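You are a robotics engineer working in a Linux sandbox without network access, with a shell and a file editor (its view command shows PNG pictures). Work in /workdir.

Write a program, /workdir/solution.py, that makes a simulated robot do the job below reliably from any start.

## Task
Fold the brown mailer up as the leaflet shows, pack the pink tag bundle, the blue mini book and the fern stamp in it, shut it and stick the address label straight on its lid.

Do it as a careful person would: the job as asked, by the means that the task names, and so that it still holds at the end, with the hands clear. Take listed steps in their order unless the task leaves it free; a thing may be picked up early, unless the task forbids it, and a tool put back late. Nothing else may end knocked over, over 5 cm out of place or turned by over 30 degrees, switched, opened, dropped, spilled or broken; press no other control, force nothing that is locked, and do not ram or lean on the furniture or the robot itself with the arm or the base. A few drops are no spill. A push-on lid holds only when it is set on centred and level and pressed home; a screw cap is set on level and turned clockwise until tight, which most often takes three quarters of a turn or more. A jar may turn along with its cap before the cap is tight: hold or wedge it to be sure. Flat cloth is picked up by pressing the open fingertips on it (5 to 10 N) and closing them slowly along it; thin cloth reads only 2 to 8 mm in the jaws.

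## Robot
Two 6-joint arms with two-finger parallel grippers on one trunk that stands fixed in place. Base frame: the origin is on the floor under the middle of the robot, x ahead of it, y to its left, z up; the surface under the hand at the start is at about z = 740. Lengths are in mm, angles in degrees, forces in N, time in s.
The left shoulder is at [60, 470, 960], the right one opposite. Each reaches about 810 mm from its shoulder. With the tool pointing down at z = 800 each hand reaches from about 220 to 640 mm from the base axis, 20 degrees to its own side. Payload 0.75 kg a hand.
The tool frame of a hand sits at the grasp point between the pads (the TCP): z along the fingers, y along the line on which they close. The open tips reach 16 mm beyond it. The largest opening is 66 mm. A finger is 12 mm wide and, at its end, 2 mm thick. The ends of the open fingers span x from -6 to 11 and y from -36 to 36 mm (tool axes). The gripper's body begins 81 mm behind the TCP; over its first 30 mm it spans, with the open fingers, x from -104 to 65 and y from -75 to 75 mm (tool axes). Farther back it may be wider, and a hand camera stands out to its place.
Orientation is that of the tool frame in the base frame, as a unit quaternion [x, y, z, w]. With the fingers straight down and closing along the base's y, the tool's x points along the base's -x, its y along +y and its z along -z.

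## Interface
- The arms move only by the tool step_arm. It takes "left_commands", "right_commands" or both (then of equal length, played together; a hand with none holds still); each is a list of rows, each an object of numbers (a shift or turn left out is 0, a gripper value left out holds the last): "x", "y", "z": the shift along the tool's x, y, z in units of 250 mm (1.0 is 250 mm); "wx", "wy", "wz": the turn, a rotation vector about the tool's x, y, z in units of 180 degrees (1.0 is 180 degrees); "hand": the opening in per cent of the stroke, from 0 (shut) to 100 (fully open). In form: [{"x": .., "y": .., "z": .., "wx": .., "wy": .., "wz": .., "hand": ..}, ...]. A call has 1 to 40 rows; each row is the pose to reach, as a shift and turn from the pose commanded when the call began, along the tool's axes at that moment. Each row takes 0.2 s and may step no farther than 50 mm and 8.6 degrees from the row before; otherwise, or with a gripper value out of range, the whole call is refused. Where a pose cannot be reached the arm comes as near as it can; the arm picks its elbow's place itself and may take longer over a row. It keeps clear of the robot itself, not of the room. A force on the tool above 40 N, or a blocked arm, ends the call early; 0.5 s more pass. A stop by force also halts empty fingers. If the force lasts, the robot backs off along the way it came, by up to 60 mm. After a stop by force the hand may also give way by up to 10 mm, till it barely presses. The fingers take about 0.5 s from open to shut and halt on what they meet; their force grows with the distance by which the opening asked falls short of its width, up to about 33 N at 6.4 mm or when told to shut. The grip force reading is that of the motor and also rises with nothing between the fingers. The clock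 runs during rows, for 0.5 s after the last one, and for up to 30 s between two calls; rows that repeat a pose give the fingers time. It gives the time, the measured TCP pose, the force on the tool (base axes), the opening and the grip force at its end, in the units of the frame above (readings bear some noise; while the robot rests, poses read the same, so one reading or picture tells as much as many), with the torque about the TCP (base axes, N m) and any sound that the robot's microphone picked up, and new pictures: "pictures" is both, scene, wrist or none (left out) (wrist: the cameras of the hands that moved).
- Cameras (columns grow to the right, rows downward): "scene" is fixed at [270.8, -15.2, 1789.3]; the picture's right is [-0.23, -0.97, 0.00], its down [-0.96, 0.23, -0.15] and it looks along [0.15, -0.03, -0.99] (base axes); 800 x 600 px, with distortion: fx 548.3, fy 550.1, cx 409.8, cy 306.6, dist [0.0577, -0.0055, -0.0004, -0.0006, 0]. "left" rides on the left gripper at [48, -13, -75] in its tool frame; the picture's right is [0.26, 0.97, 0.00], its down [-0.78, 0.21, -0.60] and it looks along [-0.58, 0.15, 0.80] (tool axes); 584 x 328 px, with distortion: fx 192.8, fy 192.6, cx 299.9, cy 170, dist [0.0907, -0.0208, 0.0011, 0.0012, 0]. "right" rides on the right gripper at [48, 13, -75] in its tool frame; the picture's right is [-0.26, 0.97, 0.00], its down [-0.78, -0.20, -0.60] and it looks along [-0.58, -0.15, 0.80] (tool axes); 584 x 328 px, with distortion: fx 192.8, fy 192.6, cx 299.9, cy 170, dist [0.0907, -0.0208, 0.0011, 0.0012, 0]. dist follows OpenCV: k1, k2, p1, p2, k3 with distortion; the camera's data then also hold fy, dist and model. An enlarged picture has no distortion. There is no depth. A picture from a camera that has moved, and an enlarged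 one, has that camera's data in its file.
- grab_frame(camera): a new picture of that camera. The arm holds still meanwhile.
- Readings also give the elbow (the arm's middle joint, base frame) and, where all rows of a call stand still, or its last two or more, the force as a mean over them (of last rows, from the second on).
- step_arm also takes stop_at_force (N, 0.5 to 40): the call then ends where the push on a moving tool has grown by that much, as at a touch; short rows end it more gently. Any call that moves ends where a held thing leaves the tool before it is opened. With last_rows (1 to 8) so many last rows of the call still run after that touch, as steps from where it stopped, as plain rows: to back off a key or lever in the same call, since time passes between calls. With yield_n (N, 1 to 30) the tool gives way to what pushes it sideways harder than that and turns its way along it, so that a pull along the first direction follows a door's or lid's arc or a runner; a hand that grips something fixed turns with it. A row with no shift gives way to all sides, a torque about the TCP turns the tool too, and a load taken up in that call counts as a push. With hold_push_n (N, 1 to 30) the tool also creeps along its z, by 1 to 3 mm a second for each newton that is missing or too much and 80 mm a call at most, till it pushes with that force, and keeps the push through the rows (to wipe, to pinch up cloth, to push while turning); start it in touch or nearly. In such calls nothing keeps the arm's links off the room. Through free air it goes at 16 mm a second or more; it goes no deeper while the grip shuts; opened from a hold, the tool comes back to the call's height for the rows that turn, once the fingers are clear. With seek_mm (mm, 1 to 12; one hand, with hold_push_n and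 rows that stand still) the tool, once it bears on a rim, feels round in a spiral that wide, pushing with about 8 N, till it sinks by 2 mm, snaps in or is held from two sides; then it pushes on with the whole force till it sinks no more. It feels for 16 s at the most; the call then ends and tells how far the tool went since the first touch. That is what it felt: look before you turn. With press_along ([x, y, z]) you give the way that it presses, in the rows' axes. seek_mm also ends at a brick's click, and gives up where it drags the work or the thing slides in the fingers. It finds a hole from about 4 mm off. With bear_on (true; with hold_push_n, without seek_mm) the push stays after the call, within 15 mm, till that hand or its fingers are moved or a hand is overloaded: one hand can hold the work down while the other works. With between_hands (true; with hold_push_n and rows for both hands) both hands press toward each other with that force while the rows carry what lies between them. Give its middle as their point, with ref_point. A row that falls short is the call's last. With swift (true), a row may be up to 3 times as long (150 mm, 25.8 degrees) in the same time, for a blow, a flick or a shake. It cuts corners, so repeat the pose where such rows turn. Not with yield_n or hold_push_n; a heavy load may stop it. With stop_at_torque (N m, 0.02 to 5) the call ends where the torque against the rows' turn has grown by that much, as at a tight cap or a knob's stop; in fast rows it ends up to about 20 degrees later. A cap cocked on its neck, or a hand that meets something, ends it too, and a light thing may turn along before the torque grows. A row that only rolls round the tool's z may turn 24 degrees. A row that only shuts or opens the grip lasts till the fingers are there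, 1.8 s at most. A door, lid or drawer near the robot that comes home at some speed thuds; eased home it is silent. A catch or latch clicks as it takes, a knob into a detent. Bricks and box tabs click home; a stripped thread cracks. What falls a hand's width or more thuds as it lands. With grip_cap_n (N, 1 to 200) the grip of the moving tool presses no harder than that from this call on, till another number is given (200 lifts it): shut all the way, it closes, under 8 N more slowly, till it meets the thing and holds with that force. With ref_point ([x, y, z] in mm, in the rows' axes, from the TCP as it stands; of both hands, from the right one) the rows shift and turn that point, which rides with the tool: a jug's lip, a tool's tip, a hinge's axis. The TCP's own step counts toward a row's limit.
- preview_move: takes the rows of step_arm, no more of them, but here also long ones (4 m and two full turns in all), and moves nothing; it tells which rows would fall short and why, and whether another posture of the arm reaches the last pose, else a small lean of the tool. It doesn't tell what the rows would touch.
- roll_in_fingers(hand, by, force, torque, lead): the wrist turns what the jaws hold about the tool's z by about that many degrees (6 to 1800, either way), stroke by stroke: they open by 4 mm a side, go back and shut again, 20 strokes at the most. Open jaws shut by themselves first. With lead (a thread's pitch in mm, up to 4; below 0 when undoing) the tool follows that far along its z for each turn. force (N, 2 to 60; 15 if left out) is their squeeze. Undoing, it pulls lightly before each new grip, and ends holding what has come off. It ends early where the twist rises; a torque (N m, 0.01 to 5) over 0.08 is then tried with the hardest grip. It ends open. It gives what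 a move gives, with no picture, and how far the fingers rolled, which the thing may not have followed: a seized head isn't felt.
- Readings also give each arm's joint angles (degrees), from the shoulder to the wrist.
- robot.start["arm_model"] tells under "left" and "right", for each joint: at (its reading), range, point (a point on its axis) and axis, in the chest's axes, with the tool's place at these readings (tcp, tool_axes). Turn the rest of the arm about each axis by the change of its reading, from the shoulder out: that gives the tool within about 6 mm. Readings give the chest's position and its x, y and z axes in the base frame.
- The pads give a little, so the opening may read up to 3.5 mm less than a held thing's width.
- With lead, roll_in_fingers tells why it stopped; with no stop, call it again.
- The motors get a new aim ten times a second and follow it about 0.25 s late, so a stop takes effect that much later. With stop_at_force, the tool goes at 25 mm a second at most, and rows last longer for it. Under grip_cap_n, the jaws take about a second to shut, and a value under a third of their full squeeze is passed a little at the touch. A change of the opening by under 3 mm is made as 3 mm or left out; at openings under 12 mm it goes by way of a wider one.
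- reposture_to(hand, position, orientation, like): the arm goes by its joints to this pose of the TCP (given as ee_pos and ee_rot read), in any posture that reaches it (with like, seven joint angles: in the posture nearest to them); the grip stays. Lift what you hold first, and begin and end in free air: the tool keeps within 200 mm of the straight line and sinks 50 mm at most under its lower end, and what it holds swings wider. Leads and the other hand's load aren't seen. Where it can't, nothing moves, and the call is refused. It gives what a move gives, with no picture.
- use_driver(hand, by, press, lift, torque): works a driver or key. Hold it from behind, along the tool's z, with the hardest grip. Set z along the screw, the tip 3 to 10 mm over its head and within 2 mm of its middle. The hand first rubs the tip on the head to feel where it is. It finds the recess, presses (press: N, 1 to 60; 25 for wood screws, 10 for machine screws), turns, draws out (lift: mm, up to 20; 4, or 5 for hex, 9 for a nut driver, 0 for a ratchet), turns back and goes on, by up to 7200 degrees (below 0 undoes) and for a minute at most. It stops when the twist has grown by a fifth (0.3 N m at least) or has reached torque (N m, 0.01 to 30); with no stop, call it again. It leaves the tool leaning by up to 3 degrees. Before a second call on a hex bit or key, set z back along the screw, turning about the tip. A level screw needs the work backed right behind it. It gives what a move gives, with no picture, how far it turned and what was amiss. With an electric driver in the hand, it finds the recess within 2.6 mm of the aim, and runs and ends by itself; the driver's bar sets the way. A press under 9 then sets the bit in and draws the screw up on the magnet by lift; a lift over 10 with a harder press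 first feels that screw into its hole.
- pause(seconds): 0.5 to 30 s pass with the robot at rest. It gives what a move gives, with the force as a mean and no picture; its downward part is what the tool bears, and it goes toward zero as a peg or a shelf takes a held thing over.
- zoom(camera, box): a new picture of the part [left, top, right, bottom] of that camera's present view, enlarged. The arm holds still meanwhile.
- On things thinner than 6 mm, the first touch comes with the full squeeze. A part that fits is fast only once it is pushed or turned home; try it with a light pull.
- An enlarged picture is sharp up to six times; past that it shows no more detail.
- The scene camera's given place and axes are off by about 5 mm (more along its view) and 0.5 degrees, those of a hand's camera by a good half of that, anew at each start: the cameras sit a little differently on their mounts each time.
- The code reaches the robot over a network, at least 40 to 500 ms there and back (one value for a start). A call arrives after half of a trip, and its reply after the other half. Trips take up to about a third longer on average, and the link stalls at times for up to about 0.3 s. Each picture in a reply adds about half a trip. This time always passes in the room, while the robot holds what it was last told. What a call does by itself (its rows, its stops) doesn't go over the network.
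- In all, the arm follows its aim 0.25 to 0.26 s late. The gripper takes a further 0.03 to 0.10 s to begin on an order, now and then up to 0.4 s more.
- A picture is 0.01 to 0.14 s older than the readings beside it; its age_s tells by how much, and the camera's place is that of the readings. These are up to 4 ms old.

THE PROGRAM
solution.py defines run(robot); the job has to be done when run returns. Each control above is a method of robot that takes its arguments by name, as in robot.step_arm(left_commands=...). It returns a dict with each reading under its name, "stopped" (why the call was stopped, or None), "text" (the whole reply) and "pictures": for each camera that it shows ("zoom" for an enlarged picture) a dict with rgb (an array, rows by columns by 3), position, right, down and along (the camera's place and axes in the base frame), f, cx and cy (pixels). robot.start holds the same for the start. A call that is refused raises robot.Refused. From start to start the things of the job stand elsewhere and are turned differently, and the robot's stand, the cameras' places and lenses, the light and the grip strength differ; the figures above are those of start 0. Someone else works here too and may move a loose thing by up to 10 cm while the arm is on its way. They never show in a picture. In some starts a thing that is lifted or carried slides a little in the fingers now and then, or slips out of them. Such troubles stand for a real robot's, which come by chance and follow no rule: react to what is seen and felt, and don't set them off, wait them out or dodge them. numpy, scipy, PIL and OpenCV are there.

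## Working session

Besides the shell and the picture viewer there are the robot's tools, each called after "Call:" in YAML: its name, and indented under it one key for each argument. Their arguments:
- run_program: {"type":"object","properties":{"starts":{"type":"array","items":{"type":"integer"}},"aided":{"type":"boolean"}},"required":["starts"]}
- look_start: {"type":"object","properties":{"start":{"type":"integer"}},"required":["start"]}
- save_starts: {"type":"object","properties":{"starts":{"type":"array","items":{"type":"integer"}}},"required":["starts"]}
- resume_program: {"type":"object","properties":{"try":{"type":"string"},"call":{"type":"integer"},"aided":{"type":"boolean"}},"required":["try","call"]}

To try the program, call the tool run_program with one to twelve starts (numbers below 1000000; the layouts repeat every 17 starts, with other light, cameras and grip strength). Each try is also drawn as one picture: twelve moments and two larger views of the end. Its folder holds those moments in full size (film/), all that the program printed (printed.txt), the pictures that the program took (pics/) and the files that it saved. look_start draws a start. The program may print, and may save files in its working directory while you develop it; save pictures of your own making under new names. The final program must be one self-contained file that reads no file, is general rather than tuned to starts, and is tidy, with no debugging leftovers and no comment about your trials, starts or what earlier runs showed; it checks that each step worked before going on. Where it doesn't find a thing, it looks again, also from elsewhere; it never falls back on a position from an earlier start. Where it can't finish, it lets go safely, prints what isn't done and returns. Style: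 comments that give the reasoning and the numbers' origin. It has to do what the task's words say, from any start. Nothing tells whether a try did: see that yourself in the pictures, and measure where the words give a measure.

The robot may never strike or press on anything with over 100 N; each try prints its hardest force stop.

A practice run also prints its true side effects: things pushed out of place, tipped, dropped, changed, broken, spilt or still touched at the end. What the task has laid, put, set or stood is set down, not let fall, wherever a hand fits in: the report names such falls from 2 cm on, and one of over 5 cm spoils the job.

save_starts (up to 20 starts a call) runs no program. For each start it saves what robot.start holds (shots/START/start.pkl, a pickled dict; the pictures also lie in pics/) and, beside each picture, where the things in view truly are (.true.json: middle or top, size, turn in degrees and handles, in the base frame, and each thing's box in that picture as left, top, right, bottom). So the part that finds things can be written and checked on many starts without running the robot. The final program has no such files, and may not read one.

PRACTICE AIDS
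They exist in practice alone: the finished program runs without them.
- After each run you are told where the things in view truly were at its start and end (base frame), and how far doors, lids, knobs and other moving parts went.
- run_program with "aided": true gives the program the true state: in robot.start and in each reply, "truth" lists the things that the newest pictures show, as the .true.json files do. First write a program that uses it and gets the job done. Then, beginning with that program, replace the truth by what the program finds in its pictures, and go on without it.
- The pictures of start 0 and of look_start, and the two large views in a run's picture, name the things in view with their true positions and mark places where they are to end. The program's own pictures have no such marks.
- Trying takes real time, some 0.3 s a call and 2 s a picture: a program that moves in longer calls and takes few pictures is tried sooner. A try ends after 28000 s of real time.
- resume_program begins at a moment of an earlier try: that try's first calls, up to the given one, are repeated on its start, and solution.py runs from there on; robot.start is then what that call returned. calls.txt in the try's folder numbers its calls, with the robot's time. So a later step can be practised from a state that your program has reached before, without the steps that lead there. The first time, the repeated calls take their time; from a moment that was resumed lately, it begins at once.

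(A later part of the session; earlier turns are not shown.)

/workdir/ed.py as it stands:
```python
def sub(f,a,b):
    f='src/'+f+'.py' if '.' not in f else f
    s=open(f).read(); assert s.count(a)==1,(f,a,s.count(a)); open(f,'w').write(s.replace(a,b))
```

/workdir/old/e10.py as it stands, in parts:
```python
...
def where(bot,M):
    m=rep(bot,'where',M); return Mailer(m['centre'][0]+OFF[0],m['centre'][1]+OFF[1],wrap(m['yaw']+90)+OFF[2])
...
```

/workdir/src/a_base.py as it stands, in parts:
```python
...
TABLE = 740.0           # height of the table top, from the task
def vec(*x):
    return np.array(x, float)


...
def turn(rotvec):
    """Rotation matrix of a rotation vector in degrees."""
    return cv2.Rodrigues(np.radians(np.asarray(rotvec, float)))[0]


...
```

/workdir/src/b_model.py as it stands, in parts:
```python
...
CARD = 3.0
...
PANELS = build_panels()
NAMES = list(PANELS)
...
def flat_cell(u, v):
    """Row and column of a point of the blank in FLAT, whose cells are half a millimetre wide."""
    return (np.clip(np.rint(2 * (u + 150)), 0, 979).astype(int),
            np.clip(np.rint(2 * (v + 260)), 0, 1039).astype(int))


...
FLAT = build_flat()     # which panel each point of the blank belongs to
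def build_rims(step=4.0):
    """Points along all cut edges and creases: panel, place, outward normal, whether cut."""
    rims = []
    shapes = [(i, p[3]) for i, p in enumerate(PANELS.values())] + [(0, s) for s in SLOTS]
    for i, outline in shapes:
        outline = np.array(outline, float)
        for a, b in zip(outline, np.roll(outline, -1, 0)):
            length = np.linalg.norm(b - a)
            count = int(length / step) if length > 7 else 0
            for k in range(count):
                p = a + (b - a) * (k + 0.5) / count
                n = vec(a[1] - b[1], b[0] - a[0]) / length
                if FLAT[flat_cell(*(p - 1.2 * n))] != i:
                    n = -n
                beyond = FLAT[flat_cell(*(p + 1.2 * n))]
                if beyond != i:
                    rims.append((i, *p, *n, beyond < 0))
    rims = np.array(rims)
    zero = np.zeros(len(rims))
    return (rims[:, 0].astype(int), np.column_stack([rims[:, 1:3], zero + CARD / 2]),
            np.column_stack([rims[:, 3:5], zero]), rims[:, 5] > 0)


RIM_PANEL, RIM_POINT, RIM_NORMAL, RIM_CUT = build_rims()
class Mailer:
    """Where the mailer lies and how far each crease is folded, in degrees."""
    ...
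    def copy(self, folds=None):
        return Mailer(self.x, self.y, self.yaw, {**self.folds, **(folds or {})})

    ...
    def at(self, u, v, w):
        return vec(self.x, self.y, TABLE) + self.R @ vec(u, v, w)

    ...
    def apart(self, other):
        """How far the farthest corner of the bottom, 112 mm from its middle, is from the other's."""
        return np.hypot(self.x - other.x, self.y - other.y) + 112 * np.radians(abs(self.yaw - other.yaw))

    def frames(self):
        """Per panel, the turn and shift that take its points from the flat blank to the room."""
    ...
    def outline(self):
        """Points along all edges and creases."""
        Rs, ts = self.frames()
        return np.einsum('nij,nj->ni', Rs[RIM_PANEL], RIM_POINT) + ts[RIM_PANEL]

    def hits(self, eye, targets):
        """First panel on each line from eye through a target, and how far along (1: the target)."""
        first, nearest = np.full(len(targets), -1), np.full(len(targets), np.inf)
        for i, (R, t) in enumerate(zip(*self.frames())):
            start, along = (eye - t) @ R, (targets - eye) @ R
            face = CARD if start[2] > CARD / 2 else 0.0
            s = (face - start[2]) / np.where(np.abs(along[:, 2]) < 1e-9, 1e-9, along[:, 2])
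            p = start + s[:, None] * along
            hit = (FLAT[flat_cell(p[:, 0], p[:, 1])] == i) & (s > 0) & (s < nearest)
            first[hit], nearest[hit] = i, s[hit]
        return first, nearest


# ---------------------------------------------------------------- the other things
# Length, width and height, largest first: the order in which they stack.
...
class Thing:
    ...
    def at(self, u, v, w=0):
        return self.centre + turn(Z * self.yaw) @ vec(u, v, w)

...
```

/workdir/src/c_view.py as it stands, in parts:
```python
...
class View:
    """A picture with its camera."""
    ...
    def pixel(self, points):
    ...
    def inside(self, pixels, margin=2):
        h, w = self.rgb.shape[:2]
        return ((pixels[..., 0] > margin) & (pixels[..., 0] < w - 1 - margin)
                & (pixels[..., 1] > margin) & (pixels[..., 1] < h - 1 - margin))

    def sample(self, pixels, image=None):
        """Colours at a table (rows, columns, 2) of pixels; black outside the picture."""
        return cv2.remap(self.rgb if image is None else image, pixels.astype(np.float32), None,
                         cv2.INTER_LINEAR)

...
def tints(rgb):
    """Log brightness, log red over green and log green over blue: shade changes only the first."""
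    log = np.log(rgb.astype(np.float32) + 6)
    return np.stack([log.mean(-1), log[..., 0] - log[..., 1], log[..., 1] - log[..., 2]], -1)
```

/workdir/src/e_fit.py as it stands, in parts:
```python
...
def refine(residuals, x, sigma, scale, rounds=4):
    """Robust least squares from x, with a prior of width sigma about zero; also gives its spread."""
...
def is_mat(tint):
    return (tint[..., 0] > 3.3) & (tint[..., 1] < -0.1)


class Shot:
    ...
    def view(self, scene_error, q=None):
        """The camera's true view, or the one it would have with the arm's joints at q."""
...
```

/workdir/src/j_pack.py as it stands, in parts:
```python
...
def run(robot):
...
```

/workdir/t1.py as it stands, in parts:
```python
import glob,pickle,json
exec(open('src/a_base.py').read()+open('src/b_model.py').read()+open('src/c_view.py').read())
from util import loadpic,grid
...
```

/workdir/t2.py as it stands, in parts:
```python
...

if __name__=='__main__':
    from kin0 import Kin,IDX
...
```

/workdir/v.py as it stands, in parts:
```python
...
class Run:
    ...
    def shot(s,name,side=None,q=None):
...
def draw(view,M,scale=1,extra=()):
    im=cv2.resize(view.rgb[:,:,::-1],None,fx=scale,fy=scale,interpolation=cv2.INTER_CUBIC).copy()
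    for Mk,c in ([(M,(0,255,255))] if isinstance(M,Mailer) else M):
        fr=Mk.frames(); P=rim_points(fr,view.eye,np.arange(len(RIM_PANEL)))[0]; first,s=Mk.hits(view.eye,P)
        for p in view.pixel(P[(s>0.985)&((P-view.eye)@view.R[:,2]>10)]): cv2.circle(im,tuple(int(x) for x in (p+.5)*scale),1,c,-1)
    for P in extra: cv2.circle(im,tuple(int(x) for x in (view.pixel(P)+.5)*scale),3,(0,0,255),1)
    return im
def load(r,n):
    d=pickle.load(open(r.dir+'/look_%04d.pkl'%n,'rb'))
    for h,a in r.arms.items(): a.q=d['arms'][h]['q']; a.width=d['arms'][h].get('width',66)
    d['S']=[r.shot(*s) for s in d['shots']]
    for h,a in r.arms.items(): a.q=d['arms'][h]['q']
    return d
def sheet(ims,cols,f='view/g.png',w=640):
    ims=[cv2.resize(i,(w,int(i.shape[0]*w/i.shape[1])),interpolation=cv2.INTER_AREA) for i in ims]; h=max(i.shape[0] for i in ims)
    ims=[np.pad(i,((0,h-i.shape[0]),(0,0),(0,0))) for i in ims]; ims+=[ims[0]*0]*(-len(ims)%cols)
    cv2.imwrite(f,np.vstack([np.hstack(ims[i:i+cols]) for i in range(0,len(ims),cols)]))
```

View /workdir/view/g.png

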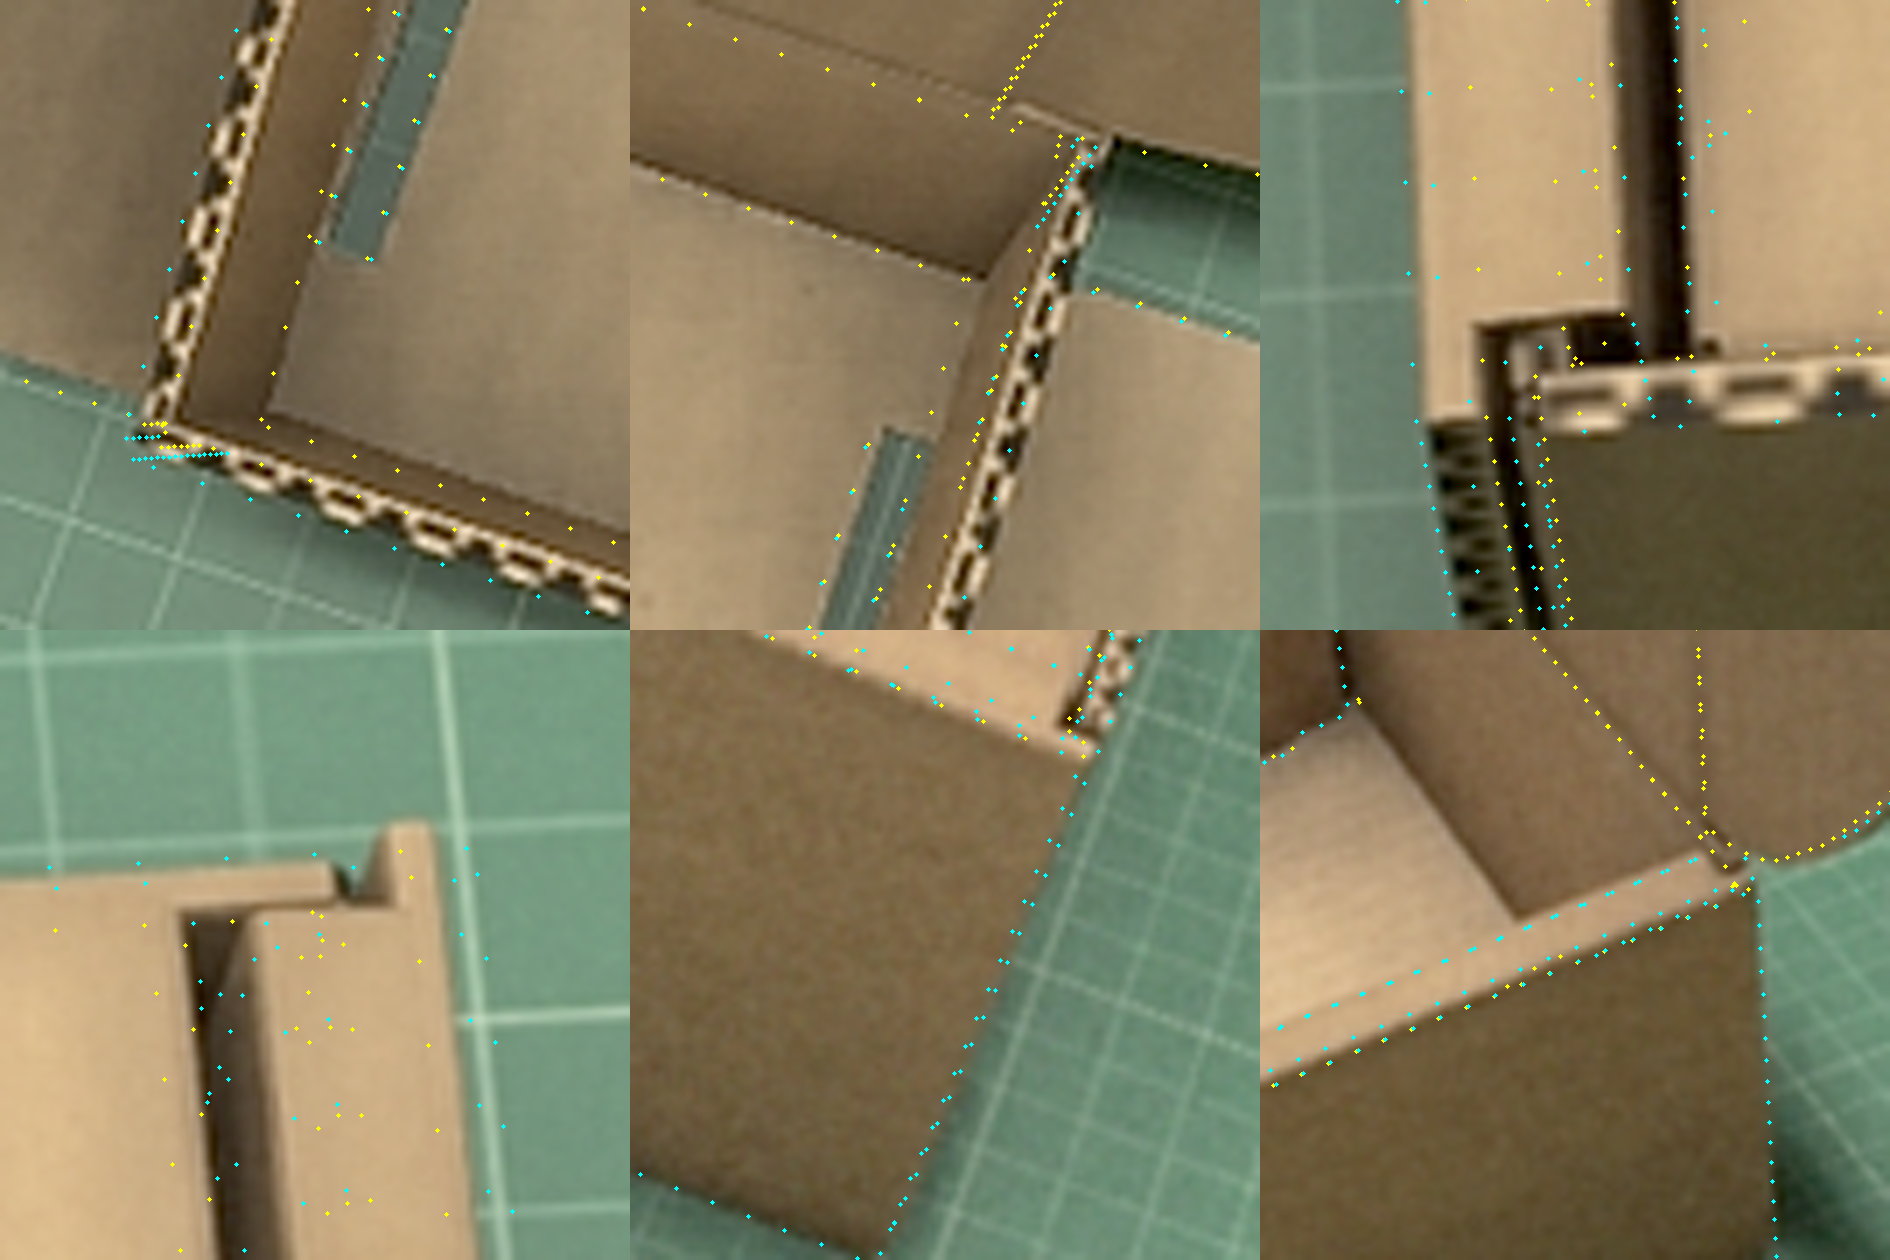

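```bash
cd /workdir; grep -n "hits(" src/*.py dev.py; cat > e.py <<'E'
from ed import sub
sub('b_model',"""                if beyond != i:
                    rims.append""","""                if beyond < i:
                    rims.append""")
sub('b_model',"Points along all cut edges and creases: panel,","Points along each panel's cut edges and its own crease: panel,")
s=open('src/b_model.py').read()
a=s.index('    def hits(self'); z=s.index('# ---------------------------------------------------------------- the other things')
s=s[:a].rstrip()+'''


def covered(frames, eye, points, depth=1.0):
    """Whether card lies on the line from the eye through each point, short of depth times its distance."""
    Rs, ts = frames
    start, along = np.einsum('pi,pij->pj', eye - ts, Rs)[:, None] - CARD / 2 * Z, (points - eye) @ Rs
    s = (1.2 * np.sign(start[..., 2]) - start[..., 2]) / (along[..., 2] + 1e-9)
    panel = FLAT[flat_cell(start[..., 0] + s * along[..., 0], start[..., 1] + s * along[..., 1])]
    return ((panel == np.arange(len(Rs))[:, None]) & (s > 0) & (s < depth)).any(0)


'''+s[z:]
open('src/b_model.py','w').write(s)
sub('v.py',"first,s=Mk.hits(view.eye,P)","s=1.-covered(fr,view.eye,P)")
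E
PYTHONPATH=. python3 e.py
cat > t66.py <<'E'
exec(open('v.py').read())
import matplotlib; matplotlib.use('Agg'); import matplotlib.pyplot as plt
E
python3 t66.py 2>&1 | tail -1
cat > t66.py <<'E'
exec(open('v.py').read())
ims=[]
for name,n in(('055_start11',615),('060_start2',861),('060_start2',669),('060_start2',811)):
    r=Run(name); d=load(r,n)
    for s in d['S']:
        t=s.tint; im=s.given.rgb[:,:,::-1]
        warm=t[...,1]+t[...,2]
        c=np.zeros_like(im); c[(t[...,1]>0.04)&(warm>0.3)]=(0,128,255); c[(t[...,1]>0.04)&(warm>0.3)&(t[...,0]<3.3)]=(0,0,255); c[(t[...,1]<-0.1)]=(0,200,0)
        ims+=[im,c]
sheet(ims[:12],4,w=490)
E
python3 t66.py
```

```text
src/b_model.py:141:    def hits(self, eye, targets):
ModuleNotFoundError: No module named 'matplotlib'
```

View /workdir/view/g.png

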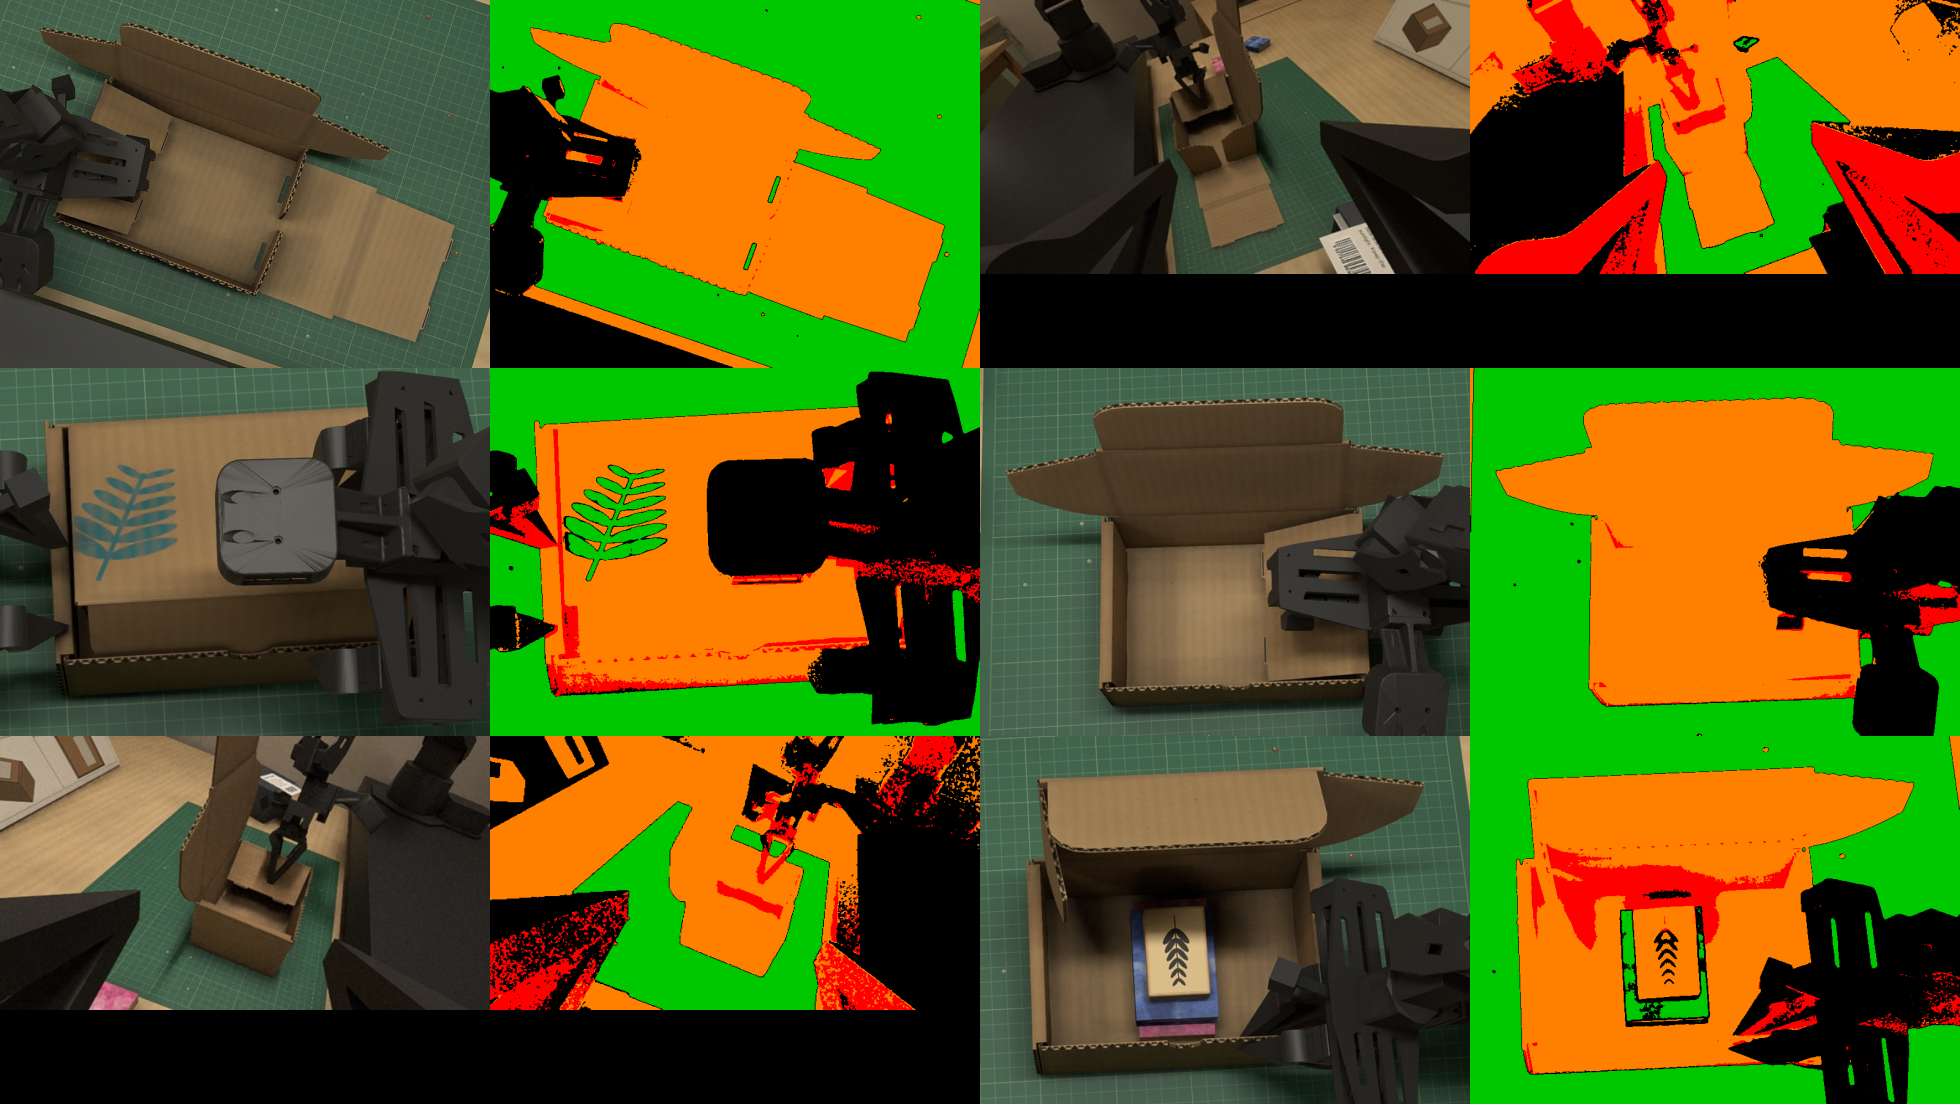

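```bash
cd /workdir; cat > t67.py <<'E'
exec(open('v.py').read())
np.set_printoptions(precision=2)
D=[];Mt=[]
for k in range(17):
    st=pickle.load(open(f'shots/{k}/start.pkl','rb')); T={t['name']:t for t in json.load(open(f'shots/{k}/pics/000_scene.true.json'))['things']}
    for c in('left','right'): T.update({t['name']:t for t in json.load(open(f'shots/{k}/pics/000_{c}.true.json'))['things']})
    m=T['brown mailer']; M=Mailer(*m['centre'][:2],m['yaw']+90); out=[]
    for c in('scene','left','right'):
        v=View(st['pictures'][c]); t=cv2.GaussianBlur(tints(v.rgb),(0,0),.7); mat=np.median(t[is_mat(t)],0)
        P=v.pixel(np.array([M.at(u,w,3) for u in range(-120,300,10) for w in range(-70,70,10)])); P=P[v.inside(P)]
        x=v.sample(P[None],t)[0]; x=x[x[:,0]>4.4]; x=x[x[:,1]+x[:,2]>.2]
        if len(x)>30: D.append(np.median(x,0)-mat); Mt.append(mat)
D=np.array(D);Mt=np.array(Mt); print(len(D)); print(np.percentile(Mt,[0,10,50,90,100],0)); print(np.percentile(D,[0,10,50,90,100],0)); print(np.percentile(D+Mt,[0,10,50,90,100],0))
E
python3 t67.py
```

```text
51
[[ 4.14 -0.46 -0.06]
 [ 4.36 -0.41  0.16]
 [ 4.53 -0.34  0.23]
 [ 4.73 -0.31  0.26]
 [ 4.81 -0.11  0.31]]
[[0.23 0.19 0.06]
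 [0.28 0.49 0.07]
 [0.36 0.52 0.09]
 [0.44 0.58 0.11]
 [0.63 0.61 0.28]]
[[4.63 0.07 0.23]
 [4.73 0.13 0.25]
 [4.88 0.18 0.31]
 [5.05 0.23 0.35]
 [5.17 0.27 0.39]]
```

```bash
cd /workdir; cat > src/g_track.py <<'E'


# ---------------------------------------------------------------- following the mailer as it is folded
PIECES = np.arange(1, len(RIM_PANEL), 3)        # one rim point for each 12 mm of edge
OWNER = RIM_PANEL[PIECES]


def carried_by(name):
    """Which pieces move when this crease is folded."""
    family = {name}
    for child, (parent, *_) in PANELS.items():
        family |= {child} if parent in family else set()
    return np.isin(OWNER, [NAMES.index(member) for member in family])


class Edges:
    """The pieces of a mailer's edges: their points on both faces, their direction, and a point just inside."""

    def __init__(self, mailer):
        self.frames = Rs, ts = mailer.frames()
        R, cut = Rs[OWNER], RIM_CUT[PIECES]
        middle = np.einsum('nij,nj->ni', R, RIM_POINT[PIECES]) + ts[OWNER]
        normal = np.einsum('nij,nj->ni', R, RIM_NORMAL[PIECES])
        fold = np.clip(list(mailer.folds.values()), -110, 110)[OWNER] * ~cut
        # The card is 2.7 mm thick, and a crease is a mitred corner that shows from about 25 degrees on.
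        corner = 1.35 * (R[:, :, 2] - np.tan(np.radians(fold) / 2)[:, None] * normal)
        self.lines, self.shows = np.stack([middle + corner, middle - corner]), cut | (np.abs(fold) > 25)
        self.middle, self.along, self.inside = middle, np.cross(R[:, :, 2], normal), middle - 4 * normal


class Sight:
    """A picture made ready for comparing with the model."""

    def __init__(self, shot, view, near):
        self.view, self.gain = view, view.f[0] / np.linalg.norm(near - view.eye)       # pixels for each mm
        self.step = max(0.5, 0.45 * self.gain)
        tint = balanced(cv2.GaussianBlur(shot.tint, (0, 0), 0.8 * self.step))
        # Card grows more saturated in the shade; the black hands take on some of its colour, but less.
        card = (tint[..., 1] > 0.04) & (tint[..., 1] + tint[..., 2] > 0.3 + 0.4 * np.maximum(0, 3.9 - tint[..., 0]))
        mat = (tint[..., 1] < -0.1) & (tint[..., 2] > 0.08)
        self.tint = np.dstack([tint[..., 0], 1.5 * tint[..., 1], card.astype(np.float32)])
        self.kind = card.astype(np.float32) - mat
        size = int(3 * self.gain) | 1
        self.bare = cv2.erode(mat.astype(np.float32), np.ones((size, size)))

    def match(self, edges, reach, wanted=True):
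        """Search up to reach mm across each visible piece for an edge in the picture.

        Gives the pieces, their scores (from -1 on the bare mat to 1 on a sharp edge), their weights,
        the pixels found and the directions of search.
        """
        view = self.view
        pieces = np.flatnonzero(edges.shows & wanted & view.inside(view.pixel(edges.middle), 4))
        free = ~covered(edges.frames, view.eye, edges.lines[:, pieces].reshape(-1, 3)).reshape(2, -1)
        pieces, free = pieces[free.any(0)], free[:, free.any(0)]
        if not len(pieces):
            return pieces, np.zeros(0), np.zeros(0), np.zeros((0, 2)), np.zeros((0, 2))
        middle, ahead, inside, *lines = view.pixel(np.stack(
            [edges.middle, edges.middle + edges.along, edges.inside, *edges.lines])[:, pieces])
        along = ahead - middle
        length = np.linalg.norm(along, axis=1) + 1e-9
        across = along[:, ::-1] * (1, -1) / length[:, None]
        count = int(reach * self.gain / self.step) + 1
        # Averaging over 9 mm along the edge evens out the corrugation.
        s, t = self.step * np.arange(-count - 8, count + 9), np.linspace(-3.6, 3.6, 5)
        grid = middle[:, None, None] + t[:, None, None] * along[:, None, None] + s[:, None] * across[:, None, None]
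        profile = view.sample(grid.reshape(-1, len(s), 2), self.tint).reshape(-1, 5, len(s), 3).mean(1)
        contrast = np.linalg.norm(profile[:, 3:-1, :2] - profile[:, 1:-3, :2], axis=2)
        strength = np.log1p(contrast / 0.03) * np.minimum(1, 2 * (profile[:, 4:, 2] + profile[:, :-4, 2]))
        shifts = np.clip(np.sum((np.array(lines) - middle) * across, 2) / self.step, -6, 6)
        columns = shifts[..., None] + np.arange(6, 2 * count + 7)
        rows = np.broadcast_to(np.arange(len(pieces))[:, None], columns.shape)
        each = view.sample(np.stack([columns, rows], -1).reshape(-1, 2 * count + 1, 2), strength).reshape(columns.shape)
        both = (each * free[..., None]).sum(0) / free.sum(0)[:, None]
        offset = np.arange(-count, count + 1)
        near = 1 - 0.35 * (offset / count) ** 2
        best = (both * near).argmax(1)
        peak = np.exp(3 * both) * (np.abs(offset - offset[best, None]) < 3)
        pixels = middle + across * (self.step * (peak @ offset) / peak.sum(1))[:, None]
        score = (np.minimum(both, 1.8) * near).max(1) / 0.9 - 1
        bare = view.sample(inside[None], self.bare)[0] > 0.5
        # What is neither card nor mat is a hand or a packed thing in the way, and tells nothing.
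        told = bare | (view.sample(inside[None], self.kind)[0] != 0)
        return pieces, np.where(bare, -1, np.maximum(score, -0.5)), told * np.minimum(1, length / self.gain), pixels, across


def agreement(sights, mailer, reach, wanted=True):
    """For each piece, the sum of its weighted scores in all pictures, and the sum of the weights."""
    edges, total = Edges(mailer), np.zeros((2, len(PIECES)))
    for sight in sights:
        pieces, score, weight, _, _ = sight.match(edges, reach, wanted)
        total[:, pieces] += score * weight, weight
    return total


def locate(sights, mailer, reach):
    """Shift and turn the mailer to where its silhouette best parts card from mat."""
    edges, centre = Edges(mailer), mailer.at(0, 0, 0)
    steps = np.arange(-reach, reach + 1, 5.0)
    shifts = np.stack([*np.meshgrid(steps, steps), np.zeros((len(steps),) * 2)], -1).reshape(-1, 1, 3)
    yaws = 2.0 * np.arange(-(reach // 6), reach // 6 + 1)
    score = -0.03 * (np.linalg.norm(shifts[:, 0], axis=1) + 2 * np.abs(yaws)[:, None])
    for sight in sights:
        eye = sight.view.eye
        aside = np.cross(edges.middle - eye, edges.along)
        aside *= 4 / np.linalg.norm(aside, axis=1)[:, None]
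        left, right = (covered(edges.frames, eye, edges.middle + side * aside, np.inf) for side in (1, -1))
        aside *= np.where(left, 1, -1)[:, None]
        probes = np.stack([edges.middle + aside, edges.middle - aside])[:, left != right] - centre
        for i, yaw in enumerate(yaws):
            within, beyond = (sight.view.sample(sight.view.pixel(p @ turn(Z * yaw).T + centre + shifts), sight.kind)
                              for p in probes)
            score[i] += np.sum(np.minimum(within, 0) + np.maximum(within, 0) * np.maximum(-beyond, 0), 1)
    i, j = np.unravel_index(score.argmax(), score.shape)
    return Mailer(*(centre + shifts[j, 0])[:2], mailer.yaw + yaws[i], mailer.folds)


def scan(sights, mailer, name):
    """Try all angles of one crease, in steps that move its farthest edge by 4 mm."""
    moving, now = carried_by(name), mailer.folds[name]
    travel = Edges(mailer.copy({name: now + 1})).middle - Edges(mailer).middle
    step = 4 / np.linalg.norm(travel, axis=1).max()

    def score(angle):
        other = mailer.copy({name: angle})
        if angle != now and Edges(other).middle[moving, 2].min() < TABLE - 2:
            return -np.inf
        return agreement(sights, other, 2.5, moving)[0].sum() - min(2, 0.1 * abs(angle - now))
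    return mailer.copy({name: max([*np.arange(now, 125, step), *np.arange(now - step, -45, -step)], key=score)})


def adjust(sights, mailer, reaches):
    """Fit the place and all creases at once to the edges near the model's; each camera may be off by half a mm."""
    def changed(x):
        folds = np.array(list(mailer.folds.values())) + np.r_[0, x[3:len(NAMES) + 2]]
        return Mailer(mailer.x + x[0], mailer.y + x[1], mailer.yaw + x[2], dict(zip(NAMES, folds)))
    x = np.zeros(len(NAMES) + 2 + 2 * len(sights))
    sigma = np.r_[5, 5, 3, [3.0] * (len(NAMES) - 1), np.repeat([0.1 * sight.gain for sight in sights], 2)]
    for reach in reaches:
        edges, found = Edges(changed(x)), []
        for sight in sights:
            pieces, score, weight, pixels, across = sight.match(edges, reach)
            good = (score > 0) & (weight > 0.3)
            found.append((sight, pieces[good], pixels[good], across[good]))

        def residuals(x):
            middle = Edges(changed(x)).middle
            return np.concatenate([np.sum((sight.view.pixel(middle[pieces]) + off - pixels) * across, 1) / sight.gain
                                   for (sight, pieces, pixels, across), off in zip(found, x[len(NAMES) + 2:].reshape(-1, 2))])
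        x, _ = refine(residuals, x, sigma, reach / 3, 2)
    return changed(x)


def follow(sights, mailer, loose, reach):
    mailer = adjust(sights, locate(sights, mailer, reach), (4,))
    for name in NAMES[1:]:
        score, weight = agreement(sights, mailer, 2, OWNER == NAMES.index(name)).sum(1)
        if not name.startswith('top') and (name in loose or score < 0.1 * weight - 0.5):
            mailer = scan(sights, mailer, name)
    mailer = adjust(sights, mailer, (4, 2.5, 1.5))
    score, weight = agreement(sights, mailer, 1.5).sum(1)
    return mailer, score / (weight + 10)
E
cat > e.py <<'E'
from ed import sub
sub('e_fit','''class Shot:''','''def balanced(tint):
    """Take out a camera's colour cast by the mat, whose tint is given here as it is under neutral light."""
    some = tint[::4, ::4]
    mat = some[is_mat(some) & (some[..., 2] > 0.08)]
    return tint - (np.median(mat, 0) - vec(4.45, -0.34, 0.24)).astype(np.float32) if len(mat) > 200 else tint


class Shot:''')
E
PYTHONPATH=. python3 e.py
cat > ev.py <<'E'
"""python3 ev.py mode run[:n,n..] ...   mode: rec (recorded prior) | stale (previous state) | far (moved)"""
exec(open('v.py').read())
cv2.setNumThreads(1)
def nm(n): return n.replace('front','F').replace('back','B').replace('ear','e').replace('inner','i').replace('outer','o').replace('top','t').replace('wing','w').replace(' ','')
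def cases(args):
    for a in args:
        name,*sel=a.split(':'); sel=[int(x) for x in sel[0].split(',')] if sel else None
        for dname in sorted(glob.glob('runs/'+name)):
            r=Run(dname[5:]); last=None
            for f in r.looks:
                n=int(f[-8:-4]); d=pickle.load(open(f,'rb'))
                if d['kind']!='track': continue
                if sel is None or n in sel:
                    e=load(r,n); e['last']=last; yield r,n,e
                last=d['true'] or d.get('seen') or last
def sights_of(r,d,M): return [Sight(s,s.view(r.se),M.at(0,0,50)) for s in d['S']]
if __name__=='__main__':
    mode=sys.argv[1]; ims=[]; E=[]; rng=np.random.default_rng(0)
    for r,n,d in cases(sys.argv[2:]):
        if not d['true']: continue
        P=Mailer(*d['prior']); T=Mailer(*d['true']); loose=d['loose']
        if mode.startswith('stale'):
            if not loose or not d['last']: continue
            P=P.copy({k:d['last'][3][k] for k in loose})
        if mode.startswith('far'): P=Mailer(P.x+rng.uniform(-70,70),P.y+rng.uniform(-70,70),P.yaw+rng.uniform(-20,20),P.folds)
        t=time.process_time(); S=sights_of(r,d,P); M,q=follow(S,P,loose,110 if mode.startswith('far') else 25); t=time.process_time()-t
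        e={k:M.folds[k]-T.folds[k] for k in d['known']}; E.append({**e,'x':M.x-T.x,'y':M.y-T.y,'yaw':M.yaw-T.yaw,'t':t,'q':q})
        bad=' '.join('%s %.0f/%.0f'%(nm(k),M.folds[k],T.folds[k]) for k in NAMES if k in e and abs(e[k])>(1.5 if k in('front','back') else 15 if k[:3] in('top','inn') else 3))
        if bad or M.apart(T)>3 or q<0.3 or mode.endswith('+'): print(r.dir[5:],n,d['where'][:22],len(S),'q%.2f %.1fs  %.1f %.1f %.1f'%(q,t,M.x-T.x,M.y-T.y,M.yaw-T.yaw),bad,flush=True)
        if mode.endswith('+'): ims+=[draw(s.view,[(T,(255,0,255)),(M,(0,255,255))],1.5) for s in S]
    for k in ['x','y','yaw','t','q']+NAMES[1:]:
        v=[e[k] for e in E if k in e]
        if v: print('%s %.2f~%.2f'%(nm(k),np.median(v),np.percentile(np.abs(v-np.median(v)),80)),end=' | ')
    print(len(E))
    if ims: sheet(ims[:9],3,w=660)
E
export OMP_NUM_THREADS=1; (python3 ev.py rec 055_start11 > /tmp/a.txt 2>&1 &  python3 ev.py rec 060_start2 > /tmp/b.txt 2>&1; wait); cat /tmp/a.txt /tmp/b.txt
```

```text
055_start11 95 slide<fold_box 3 q0.79 0.2s  0.7 -2.1 -0.9 
055_start11 120 moved<hold<hook 2 q0.72 0.1s  0.3 -1.7 -0.3 F 3/0
055_start11 144 moved<hold<hook 2 q0.72 0.1s  0.8 -1.3 -0.3 F 2/0
055_start11 170 moved<hold<hook 2 q0.73 0.1s  0.5 -1.9 -0.2 F 4/3
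055_start11 196 moved<hold<raise_front 2 q0.68 0.1s  0.2 -1.7 0.0 FeR 3/0
055_start11 217 raise_front<fold_box 3 q0.68 0.3s  0.3 -1.6 -0.2 FeL -4/-17 FeR -0/-17
055_start11 235 slide<fold_box 3 q0.87 0.2s  0.1 -1.1 -0.4 F 88/87
055_start11 471 fold_front_ear<fold_bo 2 q0.90 0.2s  1.2 -1.1 -0.9 
055_start11 478 moved<hold<fold_back_e 1 q0.91 0.1s  1.1 -1.3 -0.8 
055_start11 494 fold_back_ear<fold_box 2 q0.91 0.4s  1.0 -1.3 -0.8 
055_start11 556 moved<hold<build_side 2 q0.80 0.1s  0.8 -1.4 -0.5 FeR 81/86
055_start11 607 moved<hold<build_side 2 q0.87 0.1s  1.1 -0.6 -0.1 FeR 82/86
055_start11 615 roll_strip<build_side< 2 q0.90 0.3s  0.9 -0.6 -0.0 BeL 84/90 oL 86/90 tL 56/13 iL 70/109
055_start11 623 roll_strip<build_side< 2 q0.93 0.2s  0.5 -1.0 -0.3 tL 58/39 iL 78/96
055_start11 634 roll_strip<build_side< 2 q0.47 0.5s  6.4 -2.1 -2.1 lid 47/-0 wL 8/4 oL 82/87 tL 59/41 iL 62/99
055_start11 653 fold_box 3 q-0.27 1.6s  -17.7 -38.1 -19.9 F 92/90 B 97/79 flap -3/0 FeL -15/86 BeL 12/86 oL 38/51 iL 12/76 oR 116/-4
x 0.74~0.55 | y -1.32~0.59 | yaw -0.40~0.41 | t 0.23~0.48 | q 0.88~0.14 | F 0.45~1.00 | B 0.30~1.02 | lid -0.81~0.98 | flap 2.54~3.36 | FeL 0.18~0.99 | BeL -0.07~1.63 | wL 0.02~0.96 | oL -0.14~1.28 | tL 0.83~1.99 | iL 1.04~3.29 | FeR 1.34~1.37 | BeR 0.18~1.42 | wR 0.45~0.46 | oR 0.11~2.06 | tR -0.18~1.40 | iR 0.85~1.94 | 45
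060_start2 575 roll_strip<build_side< 2 q0.91 0.3s  0.1 1.2 -0.5 BeL 86/90
060_start2 633 hook<build_side<fold_b 3 q0.91 0.2s  -0.0 0.7 -0.3 FeL 93/90
060_start2 638 moved<hold<build_side 2 q0.91 0.1s  0.3 0.4 -0.4 oL 93/90
060_start2 669 roll_strip<build_side< 2 q0.84 0.3s  0.1 -0.2 -0.1 FeR 81/90 BeR 84/90
060_start2 678 roll_strip<build_side< 2 q0.87 0.1s  -0.1 -0.0 0.3 oR 93/90
060_start2 702 pack 2 q0.85 0.1s  -0.2 0.5 0.3 FeL 93/90 BeL 94/90
060_start2 715 pack 3 q0.88 0.2s  0.1 0.8 0.4 FeL 93/90 FeR 93/90
060_start2 725 pack 2 q0.86 0.1s  0.2 0.7 0.4 FeL 93/90 BeL 94/90
060_start2 738 pack 3 q0.88 0.2s  -0.0 0.7 0.4 FeL 93/90 FeR 93/90
060_start2 753 pack 2 q0.86 0.1s  0.2 0.7 0.4 FeL 93/90 BeL 94/90
060_start2 764 pack 3 q0.87 0.2s  -0.1 0.6 0.4 FeL 93/90 FeR 93/90
060_start2 773 moved<clamp<fold_flap 2 q0.81 0.1s  -0.5 0.7 -0.0 FeL 86/90
060_start2 818 moved<clamp<fold_wing 1 q0.87 0.1s  0.6 0.5 0.3 lid -3/-8
060_start2 837 fold_wing<shut_box 2 q0.80 0.3s  -1.6 0.1 0.5 FeR 93/90
060_start2 845 shut_box 3 q0.84 0.2s  -0.3 0.5 -0.4 lid -3/-6
060_start2 850 moved<steady<shut_lid 2 q0.86 0.2s  0.0 0.6 -0.5 FeL 93/90 BeL 93/90
060_start2 861 shut_lid<shut_box 1 q0.84 0.2s  1.2 2.5 0.2 B 93/90 lid 84/63
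060_start2 875 shut_lid<shut_box 3 q0.83 0.4s  -0.0 0.9 0.3 lid 88/92 FeL 93/90
060_start2 890 stick_label 2 q0.89 0.1s  -0.7 0.2 0.1 FeL 93/90
060_start2 932 smooth_label 3 q0.85 0.2s  0.1 0.6 0.4 FeL 93/90
x -0.04~0.46 | y 0.53~0.46 | yaw 0.20~0.60 | t 0.17~0.14 | q 0.87~0.04 | F 0.24~1.01 | B 0.74~0.48 | lid -0.87~1.30 | flap 0.49~1.03 | FeL 2.66~2.59 | BeL 1.38~3.41 | wL -0.11~0.62 | oL 0.36~1.10 | tL 3.63~3.57 | iL -3.19~3.39 | FeR 0.34~2.95 | BeR -0.02~1.24 | wR -0.04~0.42 | oR 0.43~0.93 | tR -0.03~5.90 | iR -1.42~3.76 | 29
```

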